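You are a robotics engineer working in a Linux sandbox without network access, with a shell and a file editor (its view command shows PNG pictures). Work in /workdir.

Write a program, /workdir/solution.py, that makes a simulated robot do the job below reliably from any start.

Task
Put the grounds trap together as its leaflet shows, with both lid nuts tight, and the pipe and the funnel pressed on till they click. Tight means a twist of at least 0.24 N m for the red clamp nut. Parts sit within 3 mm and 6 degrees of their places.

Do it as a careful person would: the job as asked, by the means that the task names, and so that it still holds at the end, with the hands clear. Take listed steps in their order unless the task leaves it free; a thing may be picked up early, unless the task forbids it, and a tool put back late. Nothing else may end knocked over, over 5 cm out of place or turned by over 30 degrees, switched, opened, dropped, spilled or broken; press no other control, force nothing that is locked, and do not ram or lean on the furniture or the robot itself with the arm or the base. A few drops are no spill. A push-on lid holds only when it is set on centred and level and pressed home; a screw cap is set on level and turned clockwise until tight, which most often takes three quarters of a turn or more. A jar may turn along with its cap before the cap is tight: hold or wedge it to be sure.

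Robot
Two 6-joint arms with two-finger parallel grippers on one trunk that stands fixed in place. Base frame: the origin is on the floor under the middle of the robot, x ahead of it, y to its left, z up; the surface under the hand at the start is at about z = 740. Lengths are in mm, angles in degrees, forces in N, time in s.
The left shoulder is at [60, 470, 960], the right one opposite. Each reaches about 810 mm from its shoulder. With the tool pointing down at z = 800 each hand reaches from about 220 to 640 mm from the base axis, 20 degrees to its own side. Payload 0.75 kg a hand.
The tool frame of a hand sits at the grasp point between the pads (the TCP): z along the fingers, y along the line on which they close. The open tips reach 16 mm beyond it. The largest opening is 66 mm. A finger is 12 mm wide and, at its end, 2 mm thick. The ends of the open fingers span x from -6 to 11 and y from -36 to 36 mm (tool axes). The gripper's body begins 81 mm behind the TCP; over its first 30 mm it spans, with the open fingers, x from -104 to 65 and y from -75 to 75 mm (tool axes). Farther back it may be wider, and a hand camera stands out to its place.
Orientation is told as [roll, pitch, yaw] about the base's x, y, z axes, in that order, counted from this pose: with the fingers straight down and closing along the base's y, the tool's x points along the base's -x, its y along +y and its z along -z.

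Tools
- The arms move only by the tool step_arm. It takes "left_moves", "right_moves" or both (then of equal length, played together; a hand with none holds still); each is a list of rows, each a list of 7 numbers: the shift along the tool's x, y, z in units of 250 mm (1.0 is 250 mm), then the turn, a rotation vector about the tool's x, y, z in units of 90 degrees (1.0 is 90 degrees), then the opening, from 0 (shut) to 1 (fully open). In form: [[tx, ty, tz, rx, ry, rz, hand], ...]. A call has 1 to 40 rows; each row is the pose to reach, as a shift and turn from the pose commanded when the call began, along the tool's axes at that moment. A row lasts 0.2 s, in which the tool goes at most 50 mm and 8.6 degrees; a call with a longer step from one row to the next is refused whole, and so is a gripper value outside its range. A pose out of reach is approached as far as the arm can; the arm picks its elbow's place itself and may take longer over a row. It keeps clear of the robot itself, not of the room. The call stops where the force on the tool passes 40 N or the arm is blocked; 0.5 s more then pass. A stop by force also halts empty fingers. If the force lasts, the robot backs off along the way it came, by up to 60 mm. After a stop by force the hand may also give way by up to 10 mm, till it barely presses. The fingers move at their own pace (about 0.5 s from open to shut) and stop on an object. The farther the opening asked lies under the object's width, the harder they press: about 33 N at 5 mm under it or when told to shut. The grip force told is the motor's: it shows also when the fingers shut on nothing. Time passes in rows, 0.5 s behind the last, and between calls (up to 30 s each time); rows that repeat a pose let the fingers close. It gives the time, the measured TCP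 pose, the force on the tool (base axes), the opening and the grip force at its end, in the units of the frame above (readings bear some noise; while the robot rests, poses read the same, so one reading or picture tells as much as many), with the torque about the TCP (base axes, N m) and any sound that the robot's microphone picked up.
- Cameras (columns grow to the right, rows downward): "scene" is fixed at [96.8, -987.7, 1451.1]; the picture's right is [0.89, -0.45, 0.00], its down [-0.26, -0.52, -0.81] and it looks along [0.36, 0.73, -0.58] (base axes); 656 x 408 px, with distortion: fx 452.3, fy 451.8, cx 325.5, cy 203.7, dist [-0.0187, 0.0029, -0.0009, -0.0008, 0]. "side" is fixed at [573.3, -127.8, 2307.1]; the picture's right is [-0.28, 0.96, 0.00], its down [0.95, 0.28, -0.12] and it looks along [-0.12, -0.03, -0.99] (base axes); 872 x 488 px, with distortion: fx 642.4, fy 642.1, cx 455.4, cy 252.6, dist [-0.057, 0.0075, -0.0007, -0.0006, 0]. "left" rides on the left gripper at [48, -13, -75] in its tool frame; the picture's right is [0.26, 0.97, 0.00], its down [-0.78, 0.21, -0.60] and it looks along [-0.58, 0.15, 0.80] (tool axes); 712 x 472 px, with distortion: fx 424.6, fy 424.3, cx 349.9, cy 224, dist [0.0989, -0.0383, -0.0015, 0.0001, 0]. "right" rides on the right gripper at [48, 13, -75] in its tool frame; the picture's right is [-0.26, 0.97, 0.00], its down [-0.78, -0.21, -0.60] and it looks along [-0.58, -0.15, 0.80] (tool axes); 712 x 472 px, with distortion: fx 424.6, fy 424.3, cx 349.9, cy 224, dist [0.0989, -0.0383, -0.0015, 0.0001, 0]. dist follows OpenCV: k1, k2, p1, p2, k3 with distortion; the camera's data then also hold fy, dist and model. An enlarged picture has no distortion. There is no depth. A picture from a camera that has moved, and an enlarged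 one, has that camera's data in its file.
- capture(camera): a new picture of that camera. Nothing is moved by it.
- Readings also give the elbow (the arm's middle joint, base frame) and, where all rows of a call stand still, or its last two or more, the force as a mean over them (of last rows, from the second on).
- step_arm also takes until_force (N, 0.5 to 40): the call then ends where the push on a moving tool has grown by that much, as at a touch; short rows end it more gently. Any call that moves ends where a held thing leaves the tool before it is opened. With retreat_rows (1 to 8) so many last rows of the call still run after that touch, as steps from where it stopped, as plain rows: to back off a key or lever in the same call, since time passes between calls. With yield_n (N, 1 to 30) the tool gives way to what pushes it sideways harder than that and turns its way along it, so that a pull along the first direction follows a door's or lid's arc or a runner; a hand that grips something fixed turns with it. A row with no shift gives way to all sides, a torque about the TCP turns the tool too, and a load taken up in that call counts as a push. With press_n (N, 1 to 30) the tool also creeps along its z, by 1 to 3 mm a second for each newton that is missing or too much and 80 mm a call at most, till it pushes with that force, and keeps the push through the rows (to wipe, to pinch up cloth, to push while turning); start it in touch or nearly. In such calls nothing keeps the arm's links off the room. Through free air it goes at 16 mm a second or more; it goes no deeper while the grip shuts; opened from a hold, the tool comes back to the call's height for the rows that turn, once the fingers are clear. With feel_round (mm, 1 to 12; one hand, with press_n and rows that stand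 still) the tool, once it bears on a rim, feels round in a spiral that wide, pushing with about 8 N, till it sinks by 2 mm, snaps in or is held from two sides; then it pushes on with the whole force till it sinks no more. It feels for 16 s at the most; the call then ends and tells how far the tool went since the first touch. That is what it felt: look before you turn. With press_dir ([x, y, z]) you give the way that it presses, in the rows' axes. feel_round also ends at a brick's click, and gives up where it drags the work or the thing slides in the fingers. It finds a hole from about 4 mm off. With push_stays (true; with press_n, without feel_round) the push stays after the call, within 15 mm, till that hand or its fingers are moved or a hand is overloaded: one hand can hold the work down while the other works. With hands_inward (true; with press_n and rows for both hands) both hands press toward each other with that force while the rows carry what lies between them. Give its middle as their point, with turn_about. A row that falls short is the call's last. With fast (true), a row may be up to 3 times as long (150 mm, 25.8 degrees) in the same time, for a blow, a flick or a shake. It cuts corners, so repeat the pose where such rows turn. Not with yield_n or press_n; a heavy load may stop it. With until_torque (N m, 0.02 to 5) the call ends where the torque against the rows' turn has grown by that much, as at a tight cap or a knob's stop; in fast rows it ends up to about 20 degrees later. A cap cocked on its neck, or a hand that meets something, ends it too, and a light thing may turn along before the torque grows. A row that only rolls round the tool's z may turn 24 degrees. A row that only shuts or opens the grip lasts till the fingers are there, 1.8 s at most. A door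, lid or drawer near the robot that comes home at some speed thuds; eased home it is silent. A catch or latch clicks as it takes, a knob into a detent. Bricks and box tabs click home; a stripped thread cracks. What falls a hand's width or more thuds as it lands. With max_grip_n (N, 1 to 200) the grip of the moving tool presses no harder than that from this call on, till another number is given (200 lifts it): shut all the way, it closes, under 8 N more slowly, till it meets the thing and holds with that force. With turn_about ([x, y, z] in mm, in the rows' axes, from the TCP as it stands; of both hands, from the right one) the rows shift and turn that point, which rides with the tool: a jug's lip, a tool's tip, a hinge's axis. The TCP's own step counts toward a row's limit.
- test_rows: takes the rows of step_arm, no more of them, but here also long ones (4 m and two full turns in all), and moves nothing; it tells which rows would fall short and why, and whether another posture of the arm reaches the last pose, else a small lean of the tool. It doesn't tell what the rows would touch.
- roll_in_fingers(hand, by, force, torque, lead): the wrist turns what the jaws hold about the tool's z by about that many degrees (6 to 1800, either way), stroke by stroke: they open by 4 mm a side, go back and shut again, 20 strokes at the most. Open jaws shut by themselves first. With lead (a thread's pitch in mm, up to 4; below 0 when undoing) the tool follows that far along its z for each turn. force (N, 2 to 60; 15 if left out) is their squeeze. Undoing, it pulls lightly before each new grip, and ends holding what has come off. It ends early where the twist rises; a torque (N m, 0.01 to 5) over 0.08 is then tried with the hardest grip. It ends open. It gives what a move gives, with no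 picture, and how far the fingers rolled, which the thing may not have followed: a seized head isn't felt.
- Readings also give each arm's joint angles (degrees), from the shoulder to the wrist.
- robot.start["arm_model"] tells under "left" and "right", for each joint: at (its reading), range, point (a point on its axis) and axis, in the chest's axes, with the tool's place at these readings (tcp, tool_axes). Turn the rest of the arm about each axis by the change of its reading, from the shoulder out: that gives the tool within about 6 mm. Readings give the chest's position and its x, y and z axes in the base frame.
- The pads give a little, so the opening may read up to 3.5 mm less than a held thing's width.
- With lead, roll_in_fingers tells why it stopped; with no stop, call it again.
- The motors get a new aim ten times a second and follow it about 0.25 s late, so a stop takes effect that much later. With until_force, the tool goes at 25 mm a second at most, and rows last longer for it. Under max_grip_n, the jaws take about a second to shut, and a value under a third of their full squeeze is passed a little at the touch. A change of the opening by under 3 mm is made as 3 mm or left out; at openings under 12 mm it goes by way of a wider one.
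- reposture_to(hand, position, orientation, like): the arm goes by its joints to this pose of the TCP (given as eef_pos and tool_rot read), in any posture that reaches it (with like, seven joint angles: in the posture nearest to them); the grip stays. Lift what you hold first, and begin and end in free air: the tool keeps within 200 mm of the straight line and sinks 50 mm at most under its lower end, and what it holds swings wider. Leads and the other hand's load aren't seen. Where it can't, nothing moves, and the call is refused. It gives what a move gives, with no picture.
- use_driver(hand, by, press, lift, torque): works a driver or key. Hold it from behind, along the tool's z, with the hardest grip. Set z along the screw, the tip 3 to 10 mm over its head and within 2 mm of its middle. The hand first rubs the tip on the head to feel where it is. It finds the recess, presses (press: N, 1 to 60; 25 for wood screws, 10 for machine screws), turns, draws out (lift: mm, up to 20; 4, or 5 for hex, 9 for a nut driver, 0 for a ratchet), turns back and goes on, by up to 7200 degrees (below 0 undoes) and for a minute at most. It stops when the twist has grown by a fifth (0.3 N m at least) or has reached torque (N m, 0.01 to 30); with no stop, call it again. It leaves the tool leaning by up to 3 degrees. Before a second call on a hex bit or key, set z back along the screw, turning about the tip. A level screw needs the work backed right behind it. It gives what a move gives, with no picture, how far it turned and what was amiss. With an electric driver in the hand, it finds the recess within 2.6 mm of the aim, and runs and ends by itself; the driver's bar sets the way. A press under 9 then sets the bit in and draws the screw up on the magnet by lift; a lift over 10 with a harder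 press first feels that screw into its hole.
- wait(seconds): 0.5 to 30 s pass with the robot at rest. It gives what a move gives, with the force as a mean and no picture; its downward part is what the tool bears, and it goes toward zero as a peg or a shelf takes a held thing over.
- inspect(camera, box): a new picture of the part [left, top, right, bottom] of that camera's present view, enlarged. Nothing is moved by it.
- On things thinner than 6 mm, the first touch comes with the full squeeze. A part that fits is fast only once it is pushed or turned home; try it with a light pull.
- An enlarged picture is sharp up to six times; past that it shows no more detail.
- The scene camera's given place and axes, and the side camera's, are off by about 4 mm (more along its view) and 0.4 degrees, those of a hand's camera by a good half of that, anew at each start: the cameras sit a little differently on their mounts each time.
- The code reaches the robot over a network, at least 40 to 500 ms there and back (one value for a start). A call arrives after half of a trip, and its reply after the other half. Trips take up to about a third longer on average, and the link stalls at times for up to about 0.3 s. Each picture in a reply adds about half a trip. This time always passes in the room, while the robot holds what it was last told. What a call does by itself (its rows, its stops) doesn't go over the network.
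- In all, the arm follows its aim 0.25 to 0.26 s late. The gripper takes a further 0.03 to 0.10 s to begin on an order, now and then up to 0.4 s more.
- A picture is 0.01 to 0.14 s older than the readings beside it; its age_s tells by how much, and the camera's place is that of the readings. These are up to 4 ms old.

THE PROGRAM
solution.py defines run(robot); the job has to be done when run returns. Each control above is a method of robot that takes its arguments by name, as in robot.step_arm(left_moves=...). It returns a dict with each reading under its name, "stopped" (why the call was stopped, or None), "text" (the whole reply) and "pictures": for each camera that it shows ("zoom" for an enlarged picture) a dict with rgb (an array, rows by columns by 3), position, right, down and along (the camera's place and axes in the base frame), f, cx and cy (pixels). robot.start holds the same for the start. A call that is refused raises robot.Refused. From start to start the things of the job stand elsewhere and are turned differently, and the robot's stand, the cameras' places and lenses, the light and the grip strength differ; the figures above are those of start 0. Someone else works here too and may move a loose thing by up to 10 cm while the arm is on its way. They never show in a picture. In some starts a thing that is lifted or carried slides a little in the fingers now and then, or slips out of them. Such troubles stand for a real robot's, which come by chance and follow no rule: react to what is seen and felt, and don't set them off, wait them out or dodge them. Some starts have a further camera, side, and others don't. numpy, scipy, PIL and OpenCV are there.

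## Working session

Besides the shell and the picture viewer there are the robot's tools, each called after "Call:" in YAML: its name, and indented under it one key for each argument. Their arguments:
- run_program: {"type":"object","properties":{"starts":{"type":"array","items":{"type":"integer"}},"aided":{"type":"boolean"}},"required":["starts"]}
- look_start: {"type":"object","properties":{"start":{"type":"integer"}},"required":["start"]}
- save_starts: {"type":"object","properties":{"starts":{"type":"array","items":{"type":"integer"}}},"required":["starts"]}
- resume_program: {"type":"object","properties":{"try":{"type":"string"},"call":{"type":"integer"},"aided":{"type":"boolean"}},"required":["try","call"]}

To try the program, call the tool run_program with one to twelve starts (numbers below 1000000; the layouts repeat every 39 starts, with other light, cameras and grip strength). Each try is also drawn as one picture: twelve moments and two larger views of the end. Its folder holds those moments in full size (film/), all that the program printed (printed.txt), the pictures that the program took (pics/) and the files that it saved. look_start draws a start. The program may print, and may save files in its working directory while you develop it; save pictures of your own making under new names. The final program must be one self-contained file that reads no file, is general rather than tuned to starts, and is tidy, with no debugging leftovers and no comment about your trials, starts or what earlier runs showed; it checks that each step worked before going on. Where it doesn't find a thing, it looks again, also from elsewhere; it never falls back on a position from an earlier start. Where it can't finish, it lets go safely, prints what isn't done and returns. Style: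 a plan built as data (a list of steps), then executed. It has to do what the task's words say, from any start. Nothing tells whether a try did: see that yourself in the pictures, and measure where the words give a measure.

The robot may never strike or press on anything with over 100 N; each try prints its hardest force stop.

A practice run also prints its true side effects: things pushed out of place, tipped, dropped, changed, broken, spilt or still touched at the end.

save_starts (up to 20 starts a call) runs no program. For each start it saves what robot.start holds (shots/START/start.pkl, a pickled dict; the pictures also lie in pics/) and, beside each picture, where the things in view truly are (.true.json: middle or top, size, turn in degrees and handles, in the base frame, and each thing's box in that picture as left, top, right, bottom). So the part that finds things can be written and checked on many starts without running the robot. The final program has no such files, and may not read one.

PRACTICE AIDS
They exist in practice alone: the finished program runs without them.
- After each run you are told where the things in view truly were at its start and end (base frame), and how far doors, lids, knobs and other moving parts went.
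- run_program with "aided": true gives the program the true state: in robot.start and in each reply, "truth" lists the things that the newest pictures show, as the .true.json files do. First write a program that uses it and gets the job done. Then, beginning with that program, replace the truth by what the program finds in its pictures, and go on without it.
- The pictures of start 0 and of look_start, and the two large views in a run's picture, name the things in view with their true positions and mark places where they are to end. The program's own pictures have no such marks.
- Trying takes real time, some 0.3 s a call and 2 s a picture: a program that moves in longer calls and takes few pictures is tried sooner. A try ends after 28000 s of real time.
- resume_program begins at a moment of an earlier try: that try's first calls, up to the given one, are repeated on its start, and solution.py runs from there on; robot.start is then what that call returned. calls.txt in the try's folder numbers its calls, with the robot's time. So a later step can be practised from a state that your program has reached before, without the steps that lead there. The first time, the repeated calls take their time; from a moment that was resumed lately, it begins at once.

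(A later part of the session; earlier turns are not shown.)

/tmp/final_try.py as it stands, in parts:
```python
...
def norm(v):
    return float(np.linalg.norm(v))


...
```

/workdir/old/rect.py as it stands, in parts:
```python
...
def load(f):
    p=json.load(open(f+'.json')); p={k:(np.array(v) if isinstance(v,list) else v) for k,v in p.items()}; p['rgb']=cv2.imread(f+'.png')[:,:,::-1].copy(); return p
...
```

View /workdir/runs/038_start86/film.png

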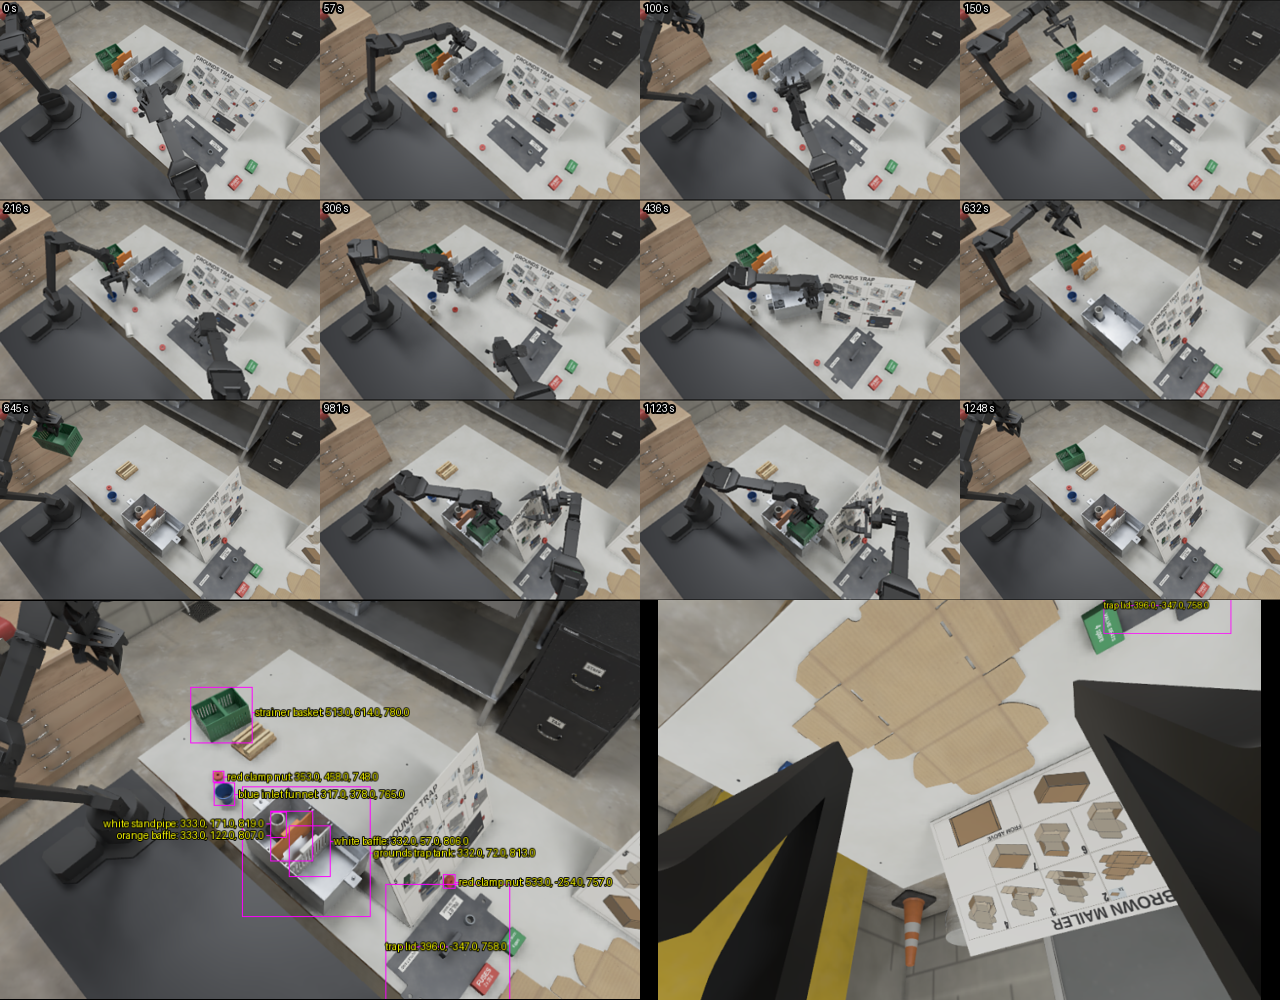

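```bash
cd /workdir && cat dev/truth.py; python3 - <<'EOF'
import json,glob,numpy as np
for s in range(39):
    T={}
    for f in glob.glob(f'shots/{s}/pics/*.true.json'):
        d=json.load(open(f))
        for t in (d['things'] if isinstance(d,dict) and 'things' in d else d):
            T.setdefault(t['name'],t)
    if s==8: print(T.get('trap leaflet')); print(list(T))
    l=T.get('trap leaflet'); w=T['white baffle']; o=T['orange baffle']
    c=lambda t:np.array(t.get('centre',t.get('middle')))
    if l is None: print(s,None); continue
    a=c(o)-c(w); a=a[:2]/np.linalg.norm(a[:2]); ex=np.array([a[1],-a[0]])
    d=(c(l)-c(w))[:2]
    print(s,'leaflet in bench',round(d@ex),round(d@a),l.get('size'),l.get('yaw'),'base',c(l)[:2])
EOF
ls runs/038_start86/film runs/038_start86/pics | head -40
```

```text
import pickle,json,numpy as np
def things(s):
    th={}
    for c in ['scene','side','left','right']:
        try: t=json.load(open(f'/workdir/shots/{s}/pics/000_{c}.true.json'))
        except Exception: continue
        for x in t['things']:
            th[(x['name'],tuple(x['centre']))]=x
    out={}
    short={'grounds trap tank':'tank','white baffle':'white','orange baffle':'orange','strainer basket':'basket','trap lid':'lid','white standpipe':'pipe','red clamp nut':'nut','blue inlet funnel':'funnel'}
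    for (n,c),x in th.items():
        k=short.get(n,n)
        if k=='nut': k='nut0' if 'nut0' not in out else 'nut1'
        out[k]=x
    return out
0 None
1 None
2 None
3 None
4 None
5 None
6 None
7 None
{'name': 'trap leaflet', 'centre': [670.0, -95.0, 873.0], 'size': [420.0, 193.0, 265.0], 'yaw': -88.0, 'tilt': 0, 'foot_top_z': [740.0, 1005.0], 'box': [379, 108, 494, 252]}
['grounds trap tank', 'white baffle', 'orange baffle', 'strainer basket', 'trap lid', 'white standpipe', 'red clamp nut', 'blue inlet funnel', 'trap leaflet']
8 leaflet in bench 150 -542 [420.0, 193.0, 265.0] -88.0 base [670. -95.]
9 leaflet in bench 276 -445 [420.0, 193.0, 265.0] -90.0 base [ 746. -148.]
10 None
11 None
12 leaflet in bench 223 -526 [420.0, 193.0, 265.0] -92.0 base [ 693. -229.]
13 None
14 None
15 leaflet in bench 247 -563 [420.0, 193.0, 265.0] -94.0 base [ 717. -266.]
16 None
17 None
18 leaflet in bench 224 -387 [420.0, 193.0, 265.0] -94.0 base [ 744. -290.]
19 None
20 None
21 None
22 None
23 leaflet in bench 242 -388 [420.0, 193.0, 265.0] -88.0 base [712.   9.]
24 None
25 leaflet in bench 239 -535 [420.0, 193.0, 265.0] -80.0 base [ 709. -138.]
26 None
27 None
28 None
29 leaflet in bench 243 -557 [420.0, 193.0, 265.0] -93.0 base [ 713. -260.]
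30 leaflet in bench 246 -536 [420.0, 193.0, 265.0] -89.0 base [ 766. -389.]
31 None
32 None
33 None
34 leaflet in bench 270 -464 [420.0, 193.0, 265.0] -93.0 base [ 690. -117.]
35 leaflet in bench 253 -532 [420.0, 193.0, 265.0] -89.0 base [ 723. -235.]
36 None
37 None
38 leaflet in bench 268 -511 [420.0, 193.0, 265.0] -84.0 base [ 738. -314.]
runs/038_start86/film:
00_0s.png
01_57s.png
02_100s.png
03_150s.png
04_216s.png
05_306s.png
06_436s.png
07_632s.png
08_845s.png
09_981s.png
10_1123s.png
11_1248s.png

runs/038_start86/pics:
000_left.json
000_left.png
000_right.json
000_right.png
000_scene.json
000_scene.png
000_side.json
000_side.png
008_right.json
008_right.png
012_left.json
012_left.png
016_left.json
016_left.png
020_left.json
020_left.png
024_left.json
024_left.png
030_right.json
030_right.png
034_right.json
034_right.png
037_right.json
037_right.png
041_right.json
```

```bash
cd /workdir && python3 - <<'EOF'
import cv2,numpy as np
ims=[]
for s in range(39):
    im=cv2.imread(f'shots/{s}/pics/000_scene.png'); im=cv2.resize(im,(328,204),interpolation=cv2.INTER_AREA)
    cv2.putText(im,str(s),(4,20),0,.7,(0,0,255),2); ims.append(im)
ims.append(0*im)
g=np.vstack([np.hstack(ims[i:i+5]) for i in range(0,40,5)])
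cv2.imwrite('v/a.png',g)
a=cv2.imread('runs/038_start86/film/05_306s.png'); b=cv2.imread('runs/038_start86/film/06_436s.png'); c=cv2.imread('runs/038_start86/film/00_0s.png'); d=cv2.imread('runs/038_start86/film/07_632s.png')
print(a.shape)
cv2.imwrite('v/b.png',np.vstack([np.hstack([c,a]),np.hstack([b,d])]))
EOF
```

```text
(400, 640, 3)
```

View /workdir/v/a.png

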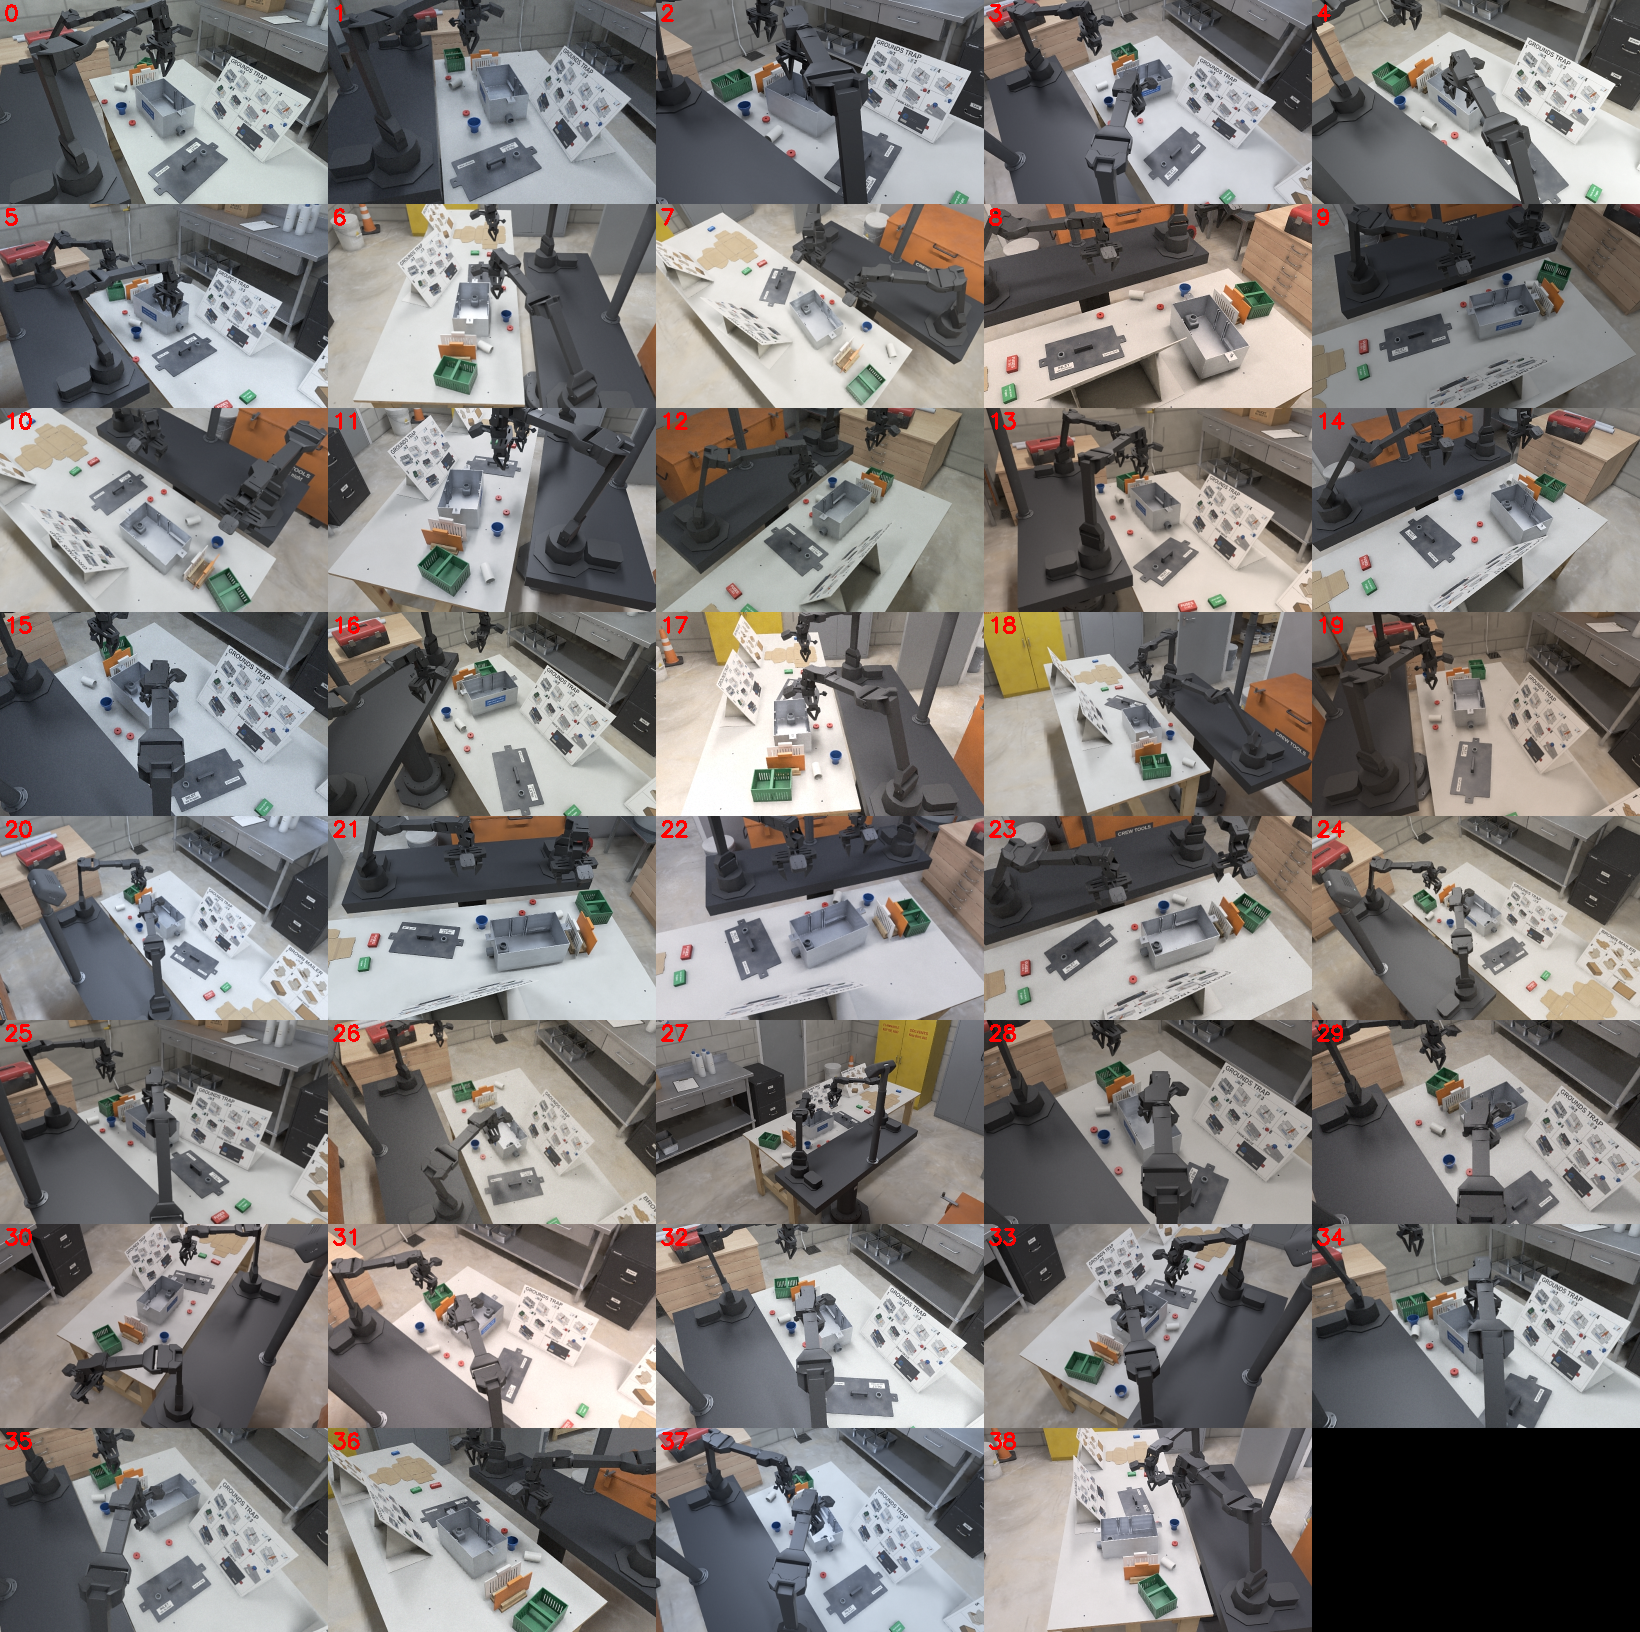

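View /workdir/v/b.png

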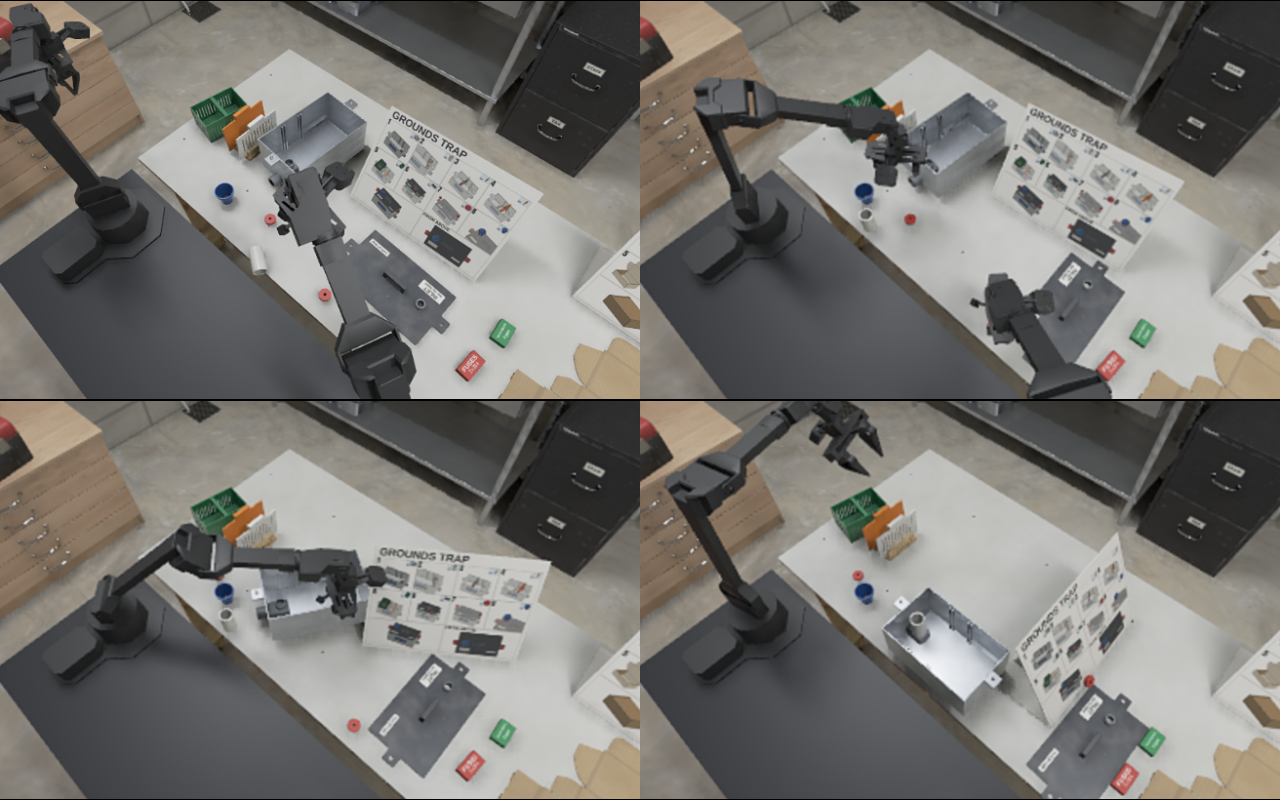

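```bash
cd /workdir && cat src/b_shape.py src/d_vision.py; sed -n 1,60p src/c_parts.py; cat dev/lib.py
```

```text
# ----------------------------------------------------------------------------------------------
# Shapes: the edges that a part shows and the solids that hide them
# ----------------------------------------------------------------------------------------------

class Shape:
    """Edges and solids of a part in its own frame; round features stand along its z.

    An edge may have an inward direction: crossing it that way, the picture should change by tone
    (lighter, redder, yellower).
    """

    def __init__(self, tone=(0, 0, 0)):
        self.tone = np.array(tone, float)
        self.marks = np.zeros((0, 10))
        self.boxes, self.cones, self.outlines, self.brows = [], [], [], []

    @staticmethod
    def _line(a, b, count, inward):
        shares = (np.arange(count)[:, None] + 1.0) / (count + 1)
        rest = np.r_[unit(b - a), inward, norm(b - a) / max(count, 1)]
        return np.c_[a + shares * (b - a), np.tile(rest, (count, 1))]

    def line(self, a, b, count, inward=(0, 0, 0)):
        self.marks = np.vstack([self.marks, self._line(np.array(a, float), np.array(b, float), count, inward)])

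    def brow(self, a, b, count, inward):
        """A rounded edge, which shows only from its inward side."""
        self.brows.append(self._line(np.array(a, float), np.array(b, float), count, inward))

    def path(self, corners, counts, side=0):
        """Edges from corner to corner; inward is toward (side 1) or away from (-1) their middle."""
        corners = np.array(corners, float)
        middle = (corners.min(0) + corners.max(0)) / 2
        for a, b, count in zip(corners, corners[1:], counts):
            self.line(a, b, count, side * unit(middle - (a + b) / 2))

    def rectangle(self, x0, x1, y0, y1, z, nx, ny, side=0):
        self.path([(x0, y0, z), (x1, y0, z), (x1, y1, z), (x0, y1, z), (x0, y0, z)], [nx, ny, nx, ny], side)

    def ring(self, x, y, z, radius, count, side=0):
        angles = np.arange(count) * 2 * np.pi / count
        out = np.stack([np.cos(angles), np.sin(angles), 0 * angles], 1)
        lengths = np.full(count, 2 * np.pi * radius / count)
        self.marks = np.vstack([self.marks, np.c_[(x, y, z) + radius * out, np.cross(Z, out), -side * out, lengths]])

    def box(self, xs, ys, zs):
        self.boxes.append(np.sort([xs, ys, zs], axis=1).T)

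    def cone(self, x, y, z0, r0, z1, r1, count=0, side=0):
        """A surface of revolution; with a count, its outline is an edge too."""
        self.cones.append((x, y, z0, r0, z1, r1))
        if count:
            self.outlines.append((x, y, z0, r0, z1, r1, count, side))

    def edges(self, eye):
        """Rows of point, tangent, inward direction and length for all edges as seen from eye."""
        marks = [self.marks] + [brow for brow in self.brows if (eye - brow[0, :3]) @ brow[0, 6:9] > 0]
        for x, y, z0, r0, z1, r1, count, side in self.outlines:
            reach = np.hypot(eye[0] - x, eye[1] - y)
            radius = r0 + (r1 - r0) * (eye[2] - z0) / (z1 - z0)
            for way in (-1, 1) if abs(radius) < reach else ():
                angle = np.arctan2(eye[1] - y, eye[0] - x) + way * np.arccos(radius / reach)
                out = np.array([np.cos(angle), np.sin(angle), 0])
                marks.append(self._line((x, y, z0) + r0 * out, (x, y, z1) + r1 * out, count, -side * out))
        return np.vstack(marks)

    def bounds(self):
        """Lowest and highest corner of the box around the solids."""
        cones = [[(x - r, y - r, z0), (x + r, y + r, z1)] for x, y, z0, r0, z1, r1 in self.cones for r in (r0, r1)]
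        corners = np.reshape(self.boxes + cones, (-1, 3))
        return corners.min(0), corners.max(0)

    def distances(self, points):
        """How far points lie outside the solids (below 0: inside); round ones count as filled."""
        best, points = np.full(len(points), np.inf), np.ascontiguousarray(points.T)
        outs = [np.abs(points - (low + high)[:, None] / 2) - (high - low)[:, None] / 2 for low, high in self.boxes]
        for x, y, z0, r0, z1, r1 in self.cones:
            radius = np.interp(points[2], (z0, z1), (r0, r1))
            outs.append(np.array([np.hypot(points[0] - x, points[1] - y) - radius, np.maximum(z0 - points[2], points[2] - z1)]))
        for out in outs:
            best = np.minimum(best, np.sqrt((np.maximum(out, 0) ** 2).sum(0)) + np.minimum(out.max(0), 0))
        return best

    def may_hide(self, T, points, eye):
        """Whether the shape, at pose T, comes near any line from the points to eye."""
        low, high = self.bounds()
        middle = apply(T, (low + high) / 2) - eye
        rays = unit(points - eye)
        return bool((np.linalg.norm(middle - rays * (rays @ middle)[:, None], axis=1) < norm(high - low) / 2).any())

    def hides(self, points, eye, grow=-0.2):
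        """Whether the solids, grown by so much, lie between each point and eye."""
        hidden = np.zeros(len(points), bool)
        span = np.linalg.norm(eye - points, axis=1)
        rays = (eye - points) / span[:, None]
        with np.errstate(divide='ignore', invalid='ignore'):
            for low, high in self.boxes:
                a, b = (low - grow - points) / rays, (high + grow - points) / rays
                enter, leave = np.minimum(a, b).max(1), np.maximum(a, b).min(1)
                hidden |= (enter < leave) & (leave > 0) & (enter < span)
            for x, y, z0, r0, z1, r1 in self.cones:
                p = points - (x, y, z0)
                if z0 == z1:
                    t = -p[:, 2] / rays[:, 2]
                    radius = np.linalg.norm(p[:, :2] + t[:, None] * rays[:, :2], axis=1)
                    hidden |= (t > 0.6) & (t < span) & (radius > r0 - grow) & (radius < r1 + grow)
                    continue
                slope = (r1 - r0) / (z1 - z0)
                r, dr = r0 + grow + slope * p[:, 2], slope * rays[:, 2]
                a = (rays[:, :2] ** 2).sum(1) - dr * dr
                b = (p[:, :2] * rays[:, :2]).sum(1) - r * dr
                root = np.sqrt(b * b - a * ((p[:, :2] ** 2).sum(1) - r * r))
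                for t in ((-b - root) / a, (-b + root) / a):
                    height = p[:, 2] + t * rays[:, 2]
                    hidden |= (t > 0.6) & (t < span) & (height > -grow) & (height < z1 - z0 + grow)
        return hidden


# ----------------------------------------------------------------------------------------------
# Pictures, and the edges in them
# ----------------------------------------------------------------------------------------------

def camera_pose(picture):
    u, _, vt = np.linalg.svd(np.column_stack([picture['right'], picture['down'], picture['along']]))
    return pose(picture['position'], u @ vt)


class Lens:
    """A camera's projection; T is where it stands."""

    def __init__(self, picture, T):
        self.T = T
        self.height, self.width = picture['rgb'].shape[:2]
        self.f = np.array([picture['f'], picture.get('fy', picture['f'])], float)
        self.middle = np.array([picture['cx'], picture['cy']], float)
        self.dist = np.asarray(picture.get('dist', np.zeros(5)), float)

    def eye(self):
        return self.T[:3, 3]

    def pixels(self, local):
        """Pixels of points given in the camera's axes; far outside the picture if not in front."""
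        xy = local[..., :2] / np.maximum(local[..., 2:], 1e-3)
        k1, k2, p1, p2, k3 = self.dist
        x, y = xy[..., 0], xy[..., 1]
        r = np.minimum(x * x + y * y, 1.6)
        bent = np.stack([x * k + 2 * p1 * x * y + p2 * (r + 2 * x * x),
                         y * k + 2 * p2 * x * y + p1 * (r + 2 * y * y)], -1)
        return np.clip(bent * self.f + self.middle, -2e4, 2e4)

    def project(self, points):
        return self.pixels(apply(inv(self.T), points))

    def inside(self, pixels, margin=3):
        return ((pixels >= margin) & (pixels < (self.width - margin, self.height - margin))).all(-1)

    def shows(self, pixels):
        return self.inside(pixels)


class View(Lens):
    """A picture; locate() gives its camera's present pose and how that depends on the beliefs."""

    BINS = 8
    TONES = np.array([[1, 1, 1], [1.5, -1.5, 0], [0.9, 0.9, -1.8]], np.float32) / 3

    def __init__(self, picture, locate):
        super().__init__(picture, locate()[0])
        self.rgb, self.locate, self.stale = picture['rgb'], locate, False
        self.free = np.ones((self.height, self.width), np.uint8)
        logs = np.log(self.rgb.astype(np.float32) + 25)
        self.tones = cv2.GaussianBlur(cv2.transform(logs, self.TONES), (0, 0), 0.6)
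        steps = np.linalg.norm(self.tones[::3, 2:] - self.tones[::3, :-2], axis=2)
        self.grain = max(float(np.median(np.append(steps[steps > 0], 0))) / 2, 0.002)
        self._slopes = {}

    def refresh(self):
        self.T, self.J = self.locate()

    def sample(self, layer, pixels):
        u, v = np.rint(pixels[..., 0]).astype(int), np.rint(pixels[..., 1]).astype(int)
        return layer[np.clip(v, 0, self.height - 1), np.clip(u, 0, self.width - 1)]

    def shows(self, pixels):
        """Whether pixels lie in the picture and not on the robot."""
        return self.inside(pixels) & (self.sample(self.free, pixels) > 0)

    def blank(self, points, margin):
        """Leave out the convex hull of points (base frame), with a margin in pixels."""
        points = (points[:, None] + points[None]).reshape(-1, 3) / 2
        local = apply(inv(self.T), points)
        if (local[:, 2] > 2).sum() > 2:
            hull = cv2.convexHull(np.rint(self.pixels(local[local[:, 2] > 2])).astype(np.int32))
            cv2.fillConvexPoly(self.free, hull, 0)
            cv2.polylines(self.free, [hull], True, 0, int(2 * min(margin, 100)) + 1)

    def slopes(self, blur):
        """For each edge direction, a map of how clearly such an edge lies within blur pixels."""
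        if blur not in self._slopes:
            gx, gy = (cv2.Sobel(self.tones, cv2.CV_32F, *order, scale=1 / 8) for order in ((1, 0), (0, 1)))
            xx, yy, xy = (gx * gx).sum(2), (gy * gy).sum(2), (gx * gy).sum(2)
            a, b = cv2.blur(xx - yy, (3, 3)), cv2.blur(2 * xy, (3, 3))
            power = np.hypot(a, b)
            clear = power / (power + (3 * self.grain + 0.006) ** 2) * cv2.erode(self.free, np.ones((5, 5), np.uint8))
            direction = np.arctan2(b, a)
            disc = cv2.getStructuringElement(cv2.MORPH_ELLIPSE, (2 * blur + 1,) * 2)
            maps = []
            for k in range(self.BINS):
                agree = np.maximum(np.cos(direction - np.float32(2 * np.pi * k / self.BINS)), 0)
                near = cv2.dilate((clear * agree * agree * agree).astype(np.float32), disc)
                maps.append(cv2.GaussianBlur(near, (0, 0), 0.6 * blur))
            maps = np.array(maps)
            self._slopes[blur] = maps - 0.7 * maps.mean(0)
        return self._slopes[blur]

    def sweep(self, pixels, normals, weights, span, blur):
        """How well edges agree with the picture as they are shifted by up to span steps of blur pixels."""
        maps = self.slopes(blur)
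        bins = np.rint(np.arctan2(normals[:, 1], normals[:, 0]) / np.pi * self.BINS).astype(int) % self.BINS
        score = np.zeros((2 * span + 1, 2 * span + 1), np.float32)
        corners = np.rint(pixels).astype(int) - span * blur
        firsts = np.maximum(-(corners // blur), 0)
        for k, (u, v), (i, j), weight in zip(bins, corners.tolist(), firsts.tolist(), weights / weights.sum()):
            window = maps[k, v + j * blur:max(v + 2 * span * blur + 1, 0):blur,
                          u + i * blur:max(u + 2 * span * blur + 1, 0):blur]
            score[j:j + window.shape[0], i:i + window.shape[1]] += np.float32(weight) * window
        return score

    def crossings(self, pixels, normals, tones, reach, keep=5):
        """Offsets and clarity of the strongest edges on lines through pixels along normals.

        An edge counts less where the picture changes against the expected tone.
        """
        offsets = np.arange(-int(reach) - 2, int(reach) + 3, dtype=float)
        along = np.c_[-normals[:, 1], normals[:, 0]]
        profile = 0
        for side in (-1.5, 0, 1.5):
            at = ((pixels + side * along)[:, None] + offsets[:, None] * normals[:, None]).astype(np.float32)
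            profile = profile + cv2.remap(self.tones, at, None, cv2.INTER_CUBIC, borderMode=cv2.BORDER_REPLICATE)
        change = (profile[:, 2:] - profile[:, :-2]) / 6
        slope = np.linalg.norm(change, axis=2)
        left, peak, right = slope[:, :-2], slope[:, 1:-1], slope[:, 2:]
        places = offsets[2:-2] + np.clip(0.5 * (right - left) / np.maximum(2 * peak - left - right, 1e-9), -1, 1)
        clarity = peak ** 2 / (peak ** 2 + (2.5 * self.grain + 0.004) ** 2)
        clarity *= (peak > left) & (peak >= right) & (peak > 1.5 * self.grain)
        clarity *= self.shows(pixels[:, None] + places[..., None] * normals[:, None])
        clarity *= np.where((change[:, 1:-1] * tones[:, None]).sum(2) < -0.25 * peak, 0.25, 1)
        clarity *= 0.6 + 0.4 * peak / np.maximum(peak.max(1, keepdims=True), 1e-9)
        best = np.argsort(-clarity, axis=1)[:, :keep]
        return np.take_along_axis(places, best, 1), np.take_along_axis(clarity, best, 1)


class Trace:
    """The edges of one body that one view should show, with screens standing in the way."""

    def __init__(self, view, body, screens=()):
        self.view, self.body = view, body
        eye = apply(inv(body.T), view.eye())
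        marks = body.shape.edges(eye)
        points, tangents, inward, lengths = marks[:, :3], marks[:, 3:6], marks[:, 6:9], marks[:, 9]
        world = apply(body.T, points)
        pixels = view.project(world)
        index = np.flatnonzero(view.shows(pixels))
        index = index[~body.shape.hides(points[index], eye)]
        for other in screens:
            if other is not body and other.shape.may_hide(other.T, world[index], view.eye()):
                back = inv(other.T)
                index = index[~other.shape.hides(apply(back, world[index]), apply(back, view.eye()), 0.1)]
        ahead = view.project(apply(body.T, points[index] + 0.1 * tangents[index])) - pixels[index]
        scale = view.f[0] / np.linalg.norm(points[index] - eye, axis=1)
        stretch = np.linalg.norm(ahead, axis=1) / (0.1 * scale)
        good = stretch > 0.15
        index = index[good]
        self.points, self.pixels, self.scale = points[index], pixels[index], scale[good]
        self.normals = unit(np.c_[ahead[good, 1], -ahead[good, 0]])
        self.lengths = np.minimum(lengths[index], 8) * stretch[good]
        self.seen = float(self.lengths.sum())
        self.centre = world[index].mean(0) if len(index) else body.T[:3, 3]
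        across = view.project(apply(body.T, self.points + 0.1 * inward[index])) - self.pixels
        self.tones = np.sign(((across * self.normals).sum(1)).round(6))[:, None] * body.shape.tone
        self.noise = np.hypot(0.55, 0.22 * self.scale)

    def flow(self):
        """How the pixels move as the body shifts and turns about centre (points x 2 x 6)."""
        world = apply(self.body.T, self.points)
        here = self.view.project(world)
        shifts = np.stack([self.view.project(world + 0.05 * axis) - here for axis in (X, Y, Z)], 2) / 0.05
        return np.concatenate([shifts, np.radians(np.cross((world - self.centre)[:, None], shifts))], 2)

    def search(self, reach):
        """Find the picture's edges within reach (mm) of where the shape's edges lie."""
        self.reach = np.clip(reach * self.scale, 3, 60)
        self.offsets, self.clarity = self.view.crossings(self.pixels, self.normals, self.tones, self.reach.max())
        self.levers = np.einsum('ni,nij->nj', self.normals, self.flow())

    def odds(self, narrow):
        """Each point's ways (pixels) to the edges that were found, and the odds that they are its own."""
        moved = ((self.view.project(apply(self.body.T, self.points)) - self.pixels) * self.normals).sum(1)
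        ways = self.offsets - moved[:, None]
        width = np.maximum(self.reach * narrow, self.noise)
        return ways, self.clarity * np.exp(-0.5 * (ways / width[:, None]) ** 2)

    def pull(self, narrow):
        """Normal equations for the body's shift and turn as the camera sees them."""
        ways, odds = self.odds(narrow)
        total = odds.sum(1)
        weights = total / (total + 0.15) * self.lengths / 12 / self.noise ** 2
        way = (odds * ways).sum(1) / (total + 1e-9)
        return self.levers.T @ (self.levers * weights[:, None]), self.levers.T @ (weights * way)

    def match(self):
        """The share of the edges that the picture shows where they should be."""
        return float(self.odds(0.25)[1].max(1) @ self.lengths / self.seen)


# ----------------------------------------------------------------------------------------------
# The kit: each part's origin is the middle of its underside; the tank's x points to its outlet
# ----------------------------------------------------------------------------------------------

TABLE = 740.0
RIM, STUD_X, STUD_TOP, LID_SEAT, LID_TOP = 128.7, 156.0, 146.0, 130.0, 135.0
SPIGOT_X, SPIGOT_FOOT, SPIGOT_TOP, INLET_X, INLET_TOP = 99.5, 44.0, 61.0, -85.0, 21.0
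SLOT_X, RAIL_TOP, FLOOR = {'white baffle': -15.0, 'orange baffle': 50.0}, 120.0, 6.5
BASKET_X, LEDGE = -79.5, 39.3
RACK_FLOOR, RACK_PITCH = 12.0, 56.0


def tank_shape():
    shape = Shape((1, 0, 0))
    length, width, inner_length, inner_width = 140, 85, 137.6, 82.7
    shape.rectangle(-length, length, -width, width, RIM, 36, 22, 1)
    shape.rectangle(-inner_length, inner_length, -inner_width, inner_width, RIM, 36, 22, -1)
    shape.rectangle(-length, length, -width, width, 0.2, 20, 12)
    shape.rectangle(-inner_length, inner_length, -inner_width, inner_width, FLOOR, 14, 8)
    shape.path([(x, -width, z) for x, z in ((-62, 50), (62, 50), (62, 97), (-62, 97), (-62, 50))], [12, 6, 12, 6], -1)
    shape.box((-length, length), (-width, width), (0, FLOOR))
    for a in (-1, 1):
        shape.box((a * inner_length, a * length), (-width, width), (0, RIM))
        shape.box((-length, length), (a * inner_width, a * width), (0, RIM))
        shape.box((a * length, a * 171), (-15.4, 15.4), (118, RIM))
        for z in (RIM, 118):
            lug = [(a * x, y, z) for x, y in ((length, -15.4), (171, -15.4), (171, 15.4), (length, 15.4))]
            shape.path(lug, [6, 6, 6], int(z == RIM))
        shape.cone(a * STUD_X, 0, RIM, 3.9, STUD_TOP - 2, 3.9, 4)
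        shape.ring(a * STUD_X, 0, STUD_TOP - 0.6, 3.1, 10, 1)
        for b in (-1, 1):
            shape.line((a * length, b * width, 0), (a * length, b * width, RIM), 12)
            for slot in SLOT_X.values():
                near, far, y = slot + b * 2.76, slot + b * 6.9, a * 74.6
                shape.box((near, far), (y, a * inner_width), (0, RAIL_TOP))
                top = [(near, a * inner_width), (near, y), (far, y), (far, a * inner_width)]
                shape.path([(*corner, RAIL_TOP) for corner in top], [3, 2, 3], 1)
                for x in (near, far):
                    shape.line((x, y, FLOOR), (x, y, RAIL_TOP), 10)
        shape.box((-inner_length, -24.3), (a * 70.3, a * inner_width), (LEDGE - 3, LEDGE))
        ledge = [(-inner_length, 70.3), (-24.3, 70.3), (-24.3, inner_width), (-inner_length, inner_width)]
        shape.path([(x, a * y, LEDGE) for x, y in ledge], [12, 2, 8])
    shape.ring(SPIGOT_X, 0, SPIGOT_TOP, 14.2, 16, 1)
    shape.ring(SPIGOT_X, 0, SPIGOT_TOP, 11.8, 14, -1)
    shape.cone(SPIGOT_X, 0, SPIGOT_FOOT, 15, SPIGOT_TOP - 1, 14.6, 4)
    shape.box((78, inner_length), (-21, 21), (0, SPIGOT_FOOT))
    shape.box((length, 172), (-15, 15), (6, 36))
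    return shape


def lid_shape():
    shape = Shape((-1, 0, 0))
    shape.box((-141, 141), (-86, 86), (0, 4.6))
    shape.box((-171, 171), (-18.4, 18.4), (0, 4.6))
    shape.box((-36, 36), (-6.3, 6.3), (23.5, 35.8))
    for a in (-1, 1):
        for edge, z in ((shape.line, 0.4), (shape.brow, 4.5)):
            edge((-139, a * 86, z), (139, a * 86, z), 30, -a * Y)
import glob,pickle,json,sys,time
_name=__name__
for _f in ['/workdir/dev/head.py']+sorted(glob.glob('/workdir/src/*.py')):
    exec(compile(open(_f).read(),_f,'exec'),globals())
_src=open('/workdir/dev/hook.py').read(); exec(_src[_src.index('class Spy'):_src.index('_learn, _fric')],globals())
dbg=lambda *a:print(*a)
checkpoint=lambda *a:None
tru=txt=lambda *a:''
sys.path.insert(0,'/workdir/dev')
from sheet import sheet
from truth import things
np.set_printoptions(precision=2,suppress=True,linewidth=190)
def loadpic(f):
    p=json.load(open(f+'.json')); p={k:(np.array(v) if isinstance(v,list) else v) for k,v in p.items()}; p['rgb']=cv2.imread(f+'.png')[:,:,::-1].copy(); return p
def overlay(view,bodies,s=1,crop=None,mask=True,screens=()):
    im=view.rgb[:,:,::-1].copy()
    if mask:
        cs,_=cv2.findContours(1-view.free,cv2.RETR_LIST,cv2.CHAIN_APPROX_NONE); cv2.drawContours(im,cs,-1,(255,0,255),1)
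    x0,y0=0,0
    if crop: x0,y0,x1,y1=crop; im=im[y0:y1,x0:x1]
    im=cv2.resize(im,None,fx=s,fy=s,interpolation=cv2.INTER_CUBIC)
    for b in bodies:
        t=Trace(view,b,[*bodies,*screens])
        if len(t.points)<1: continue
        t.search(1.2); m=t.odds(0.25)[1].max(1)
        for p,n,q in zip(t.pixels,t.normals,m):
            c=((p-(x0,y0)+.5)*s-.5); d=np.array([-n[1],n[0]])*2
            cv2.line(im,tuple(np.rint((c-d)*16).astype(int)),tuple(np.rint((c+d)*16).astype(int)),(0,200,0) if q>0.3 else (0,0,255),1,cv2.LINE_AA,4)
    return im

def loadlook(run,n):
    cell,views,bodies,screens=pickle.load(open(glob.glob(f'/workdir/runs/{run}*/look/{n:03d}.pkl')[0],'rb'))
    out=[]
    for v in views:
        w=View(dict(rgb=v.rgb,f=v.f[0],fy=v.f[1],cx=v.middle[0],cy=v.middle[1],dist=v.dist),v.locate); w.free=v.free; out.append(w)
    return cell,out,bodies,screens
```

```bash
cd /workdir && python3 - <<'EOF'
import cv2,numpy as np,glob
fs=sorted(glob.glob('runs/038_start86/pics/*right.png'))[:16]
ims=[]
for f in fs:
    im=cv2.resize(cv2.imread(f),(356,236),interpolation=cv2.INTER_AREA); cv2.putText(im,f.split('/')[-1][:3],(4,20),0,.7,(0,0,255),2); ims.append(im)
while len(ims)%4: ims.append(0*im)
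cv2.imwrite('v/a.png',np.vstack([np.hstack(ims[i:i+4]) for i in range(0,len(ims),4)]))
EOF
```

```text
(no output)
```

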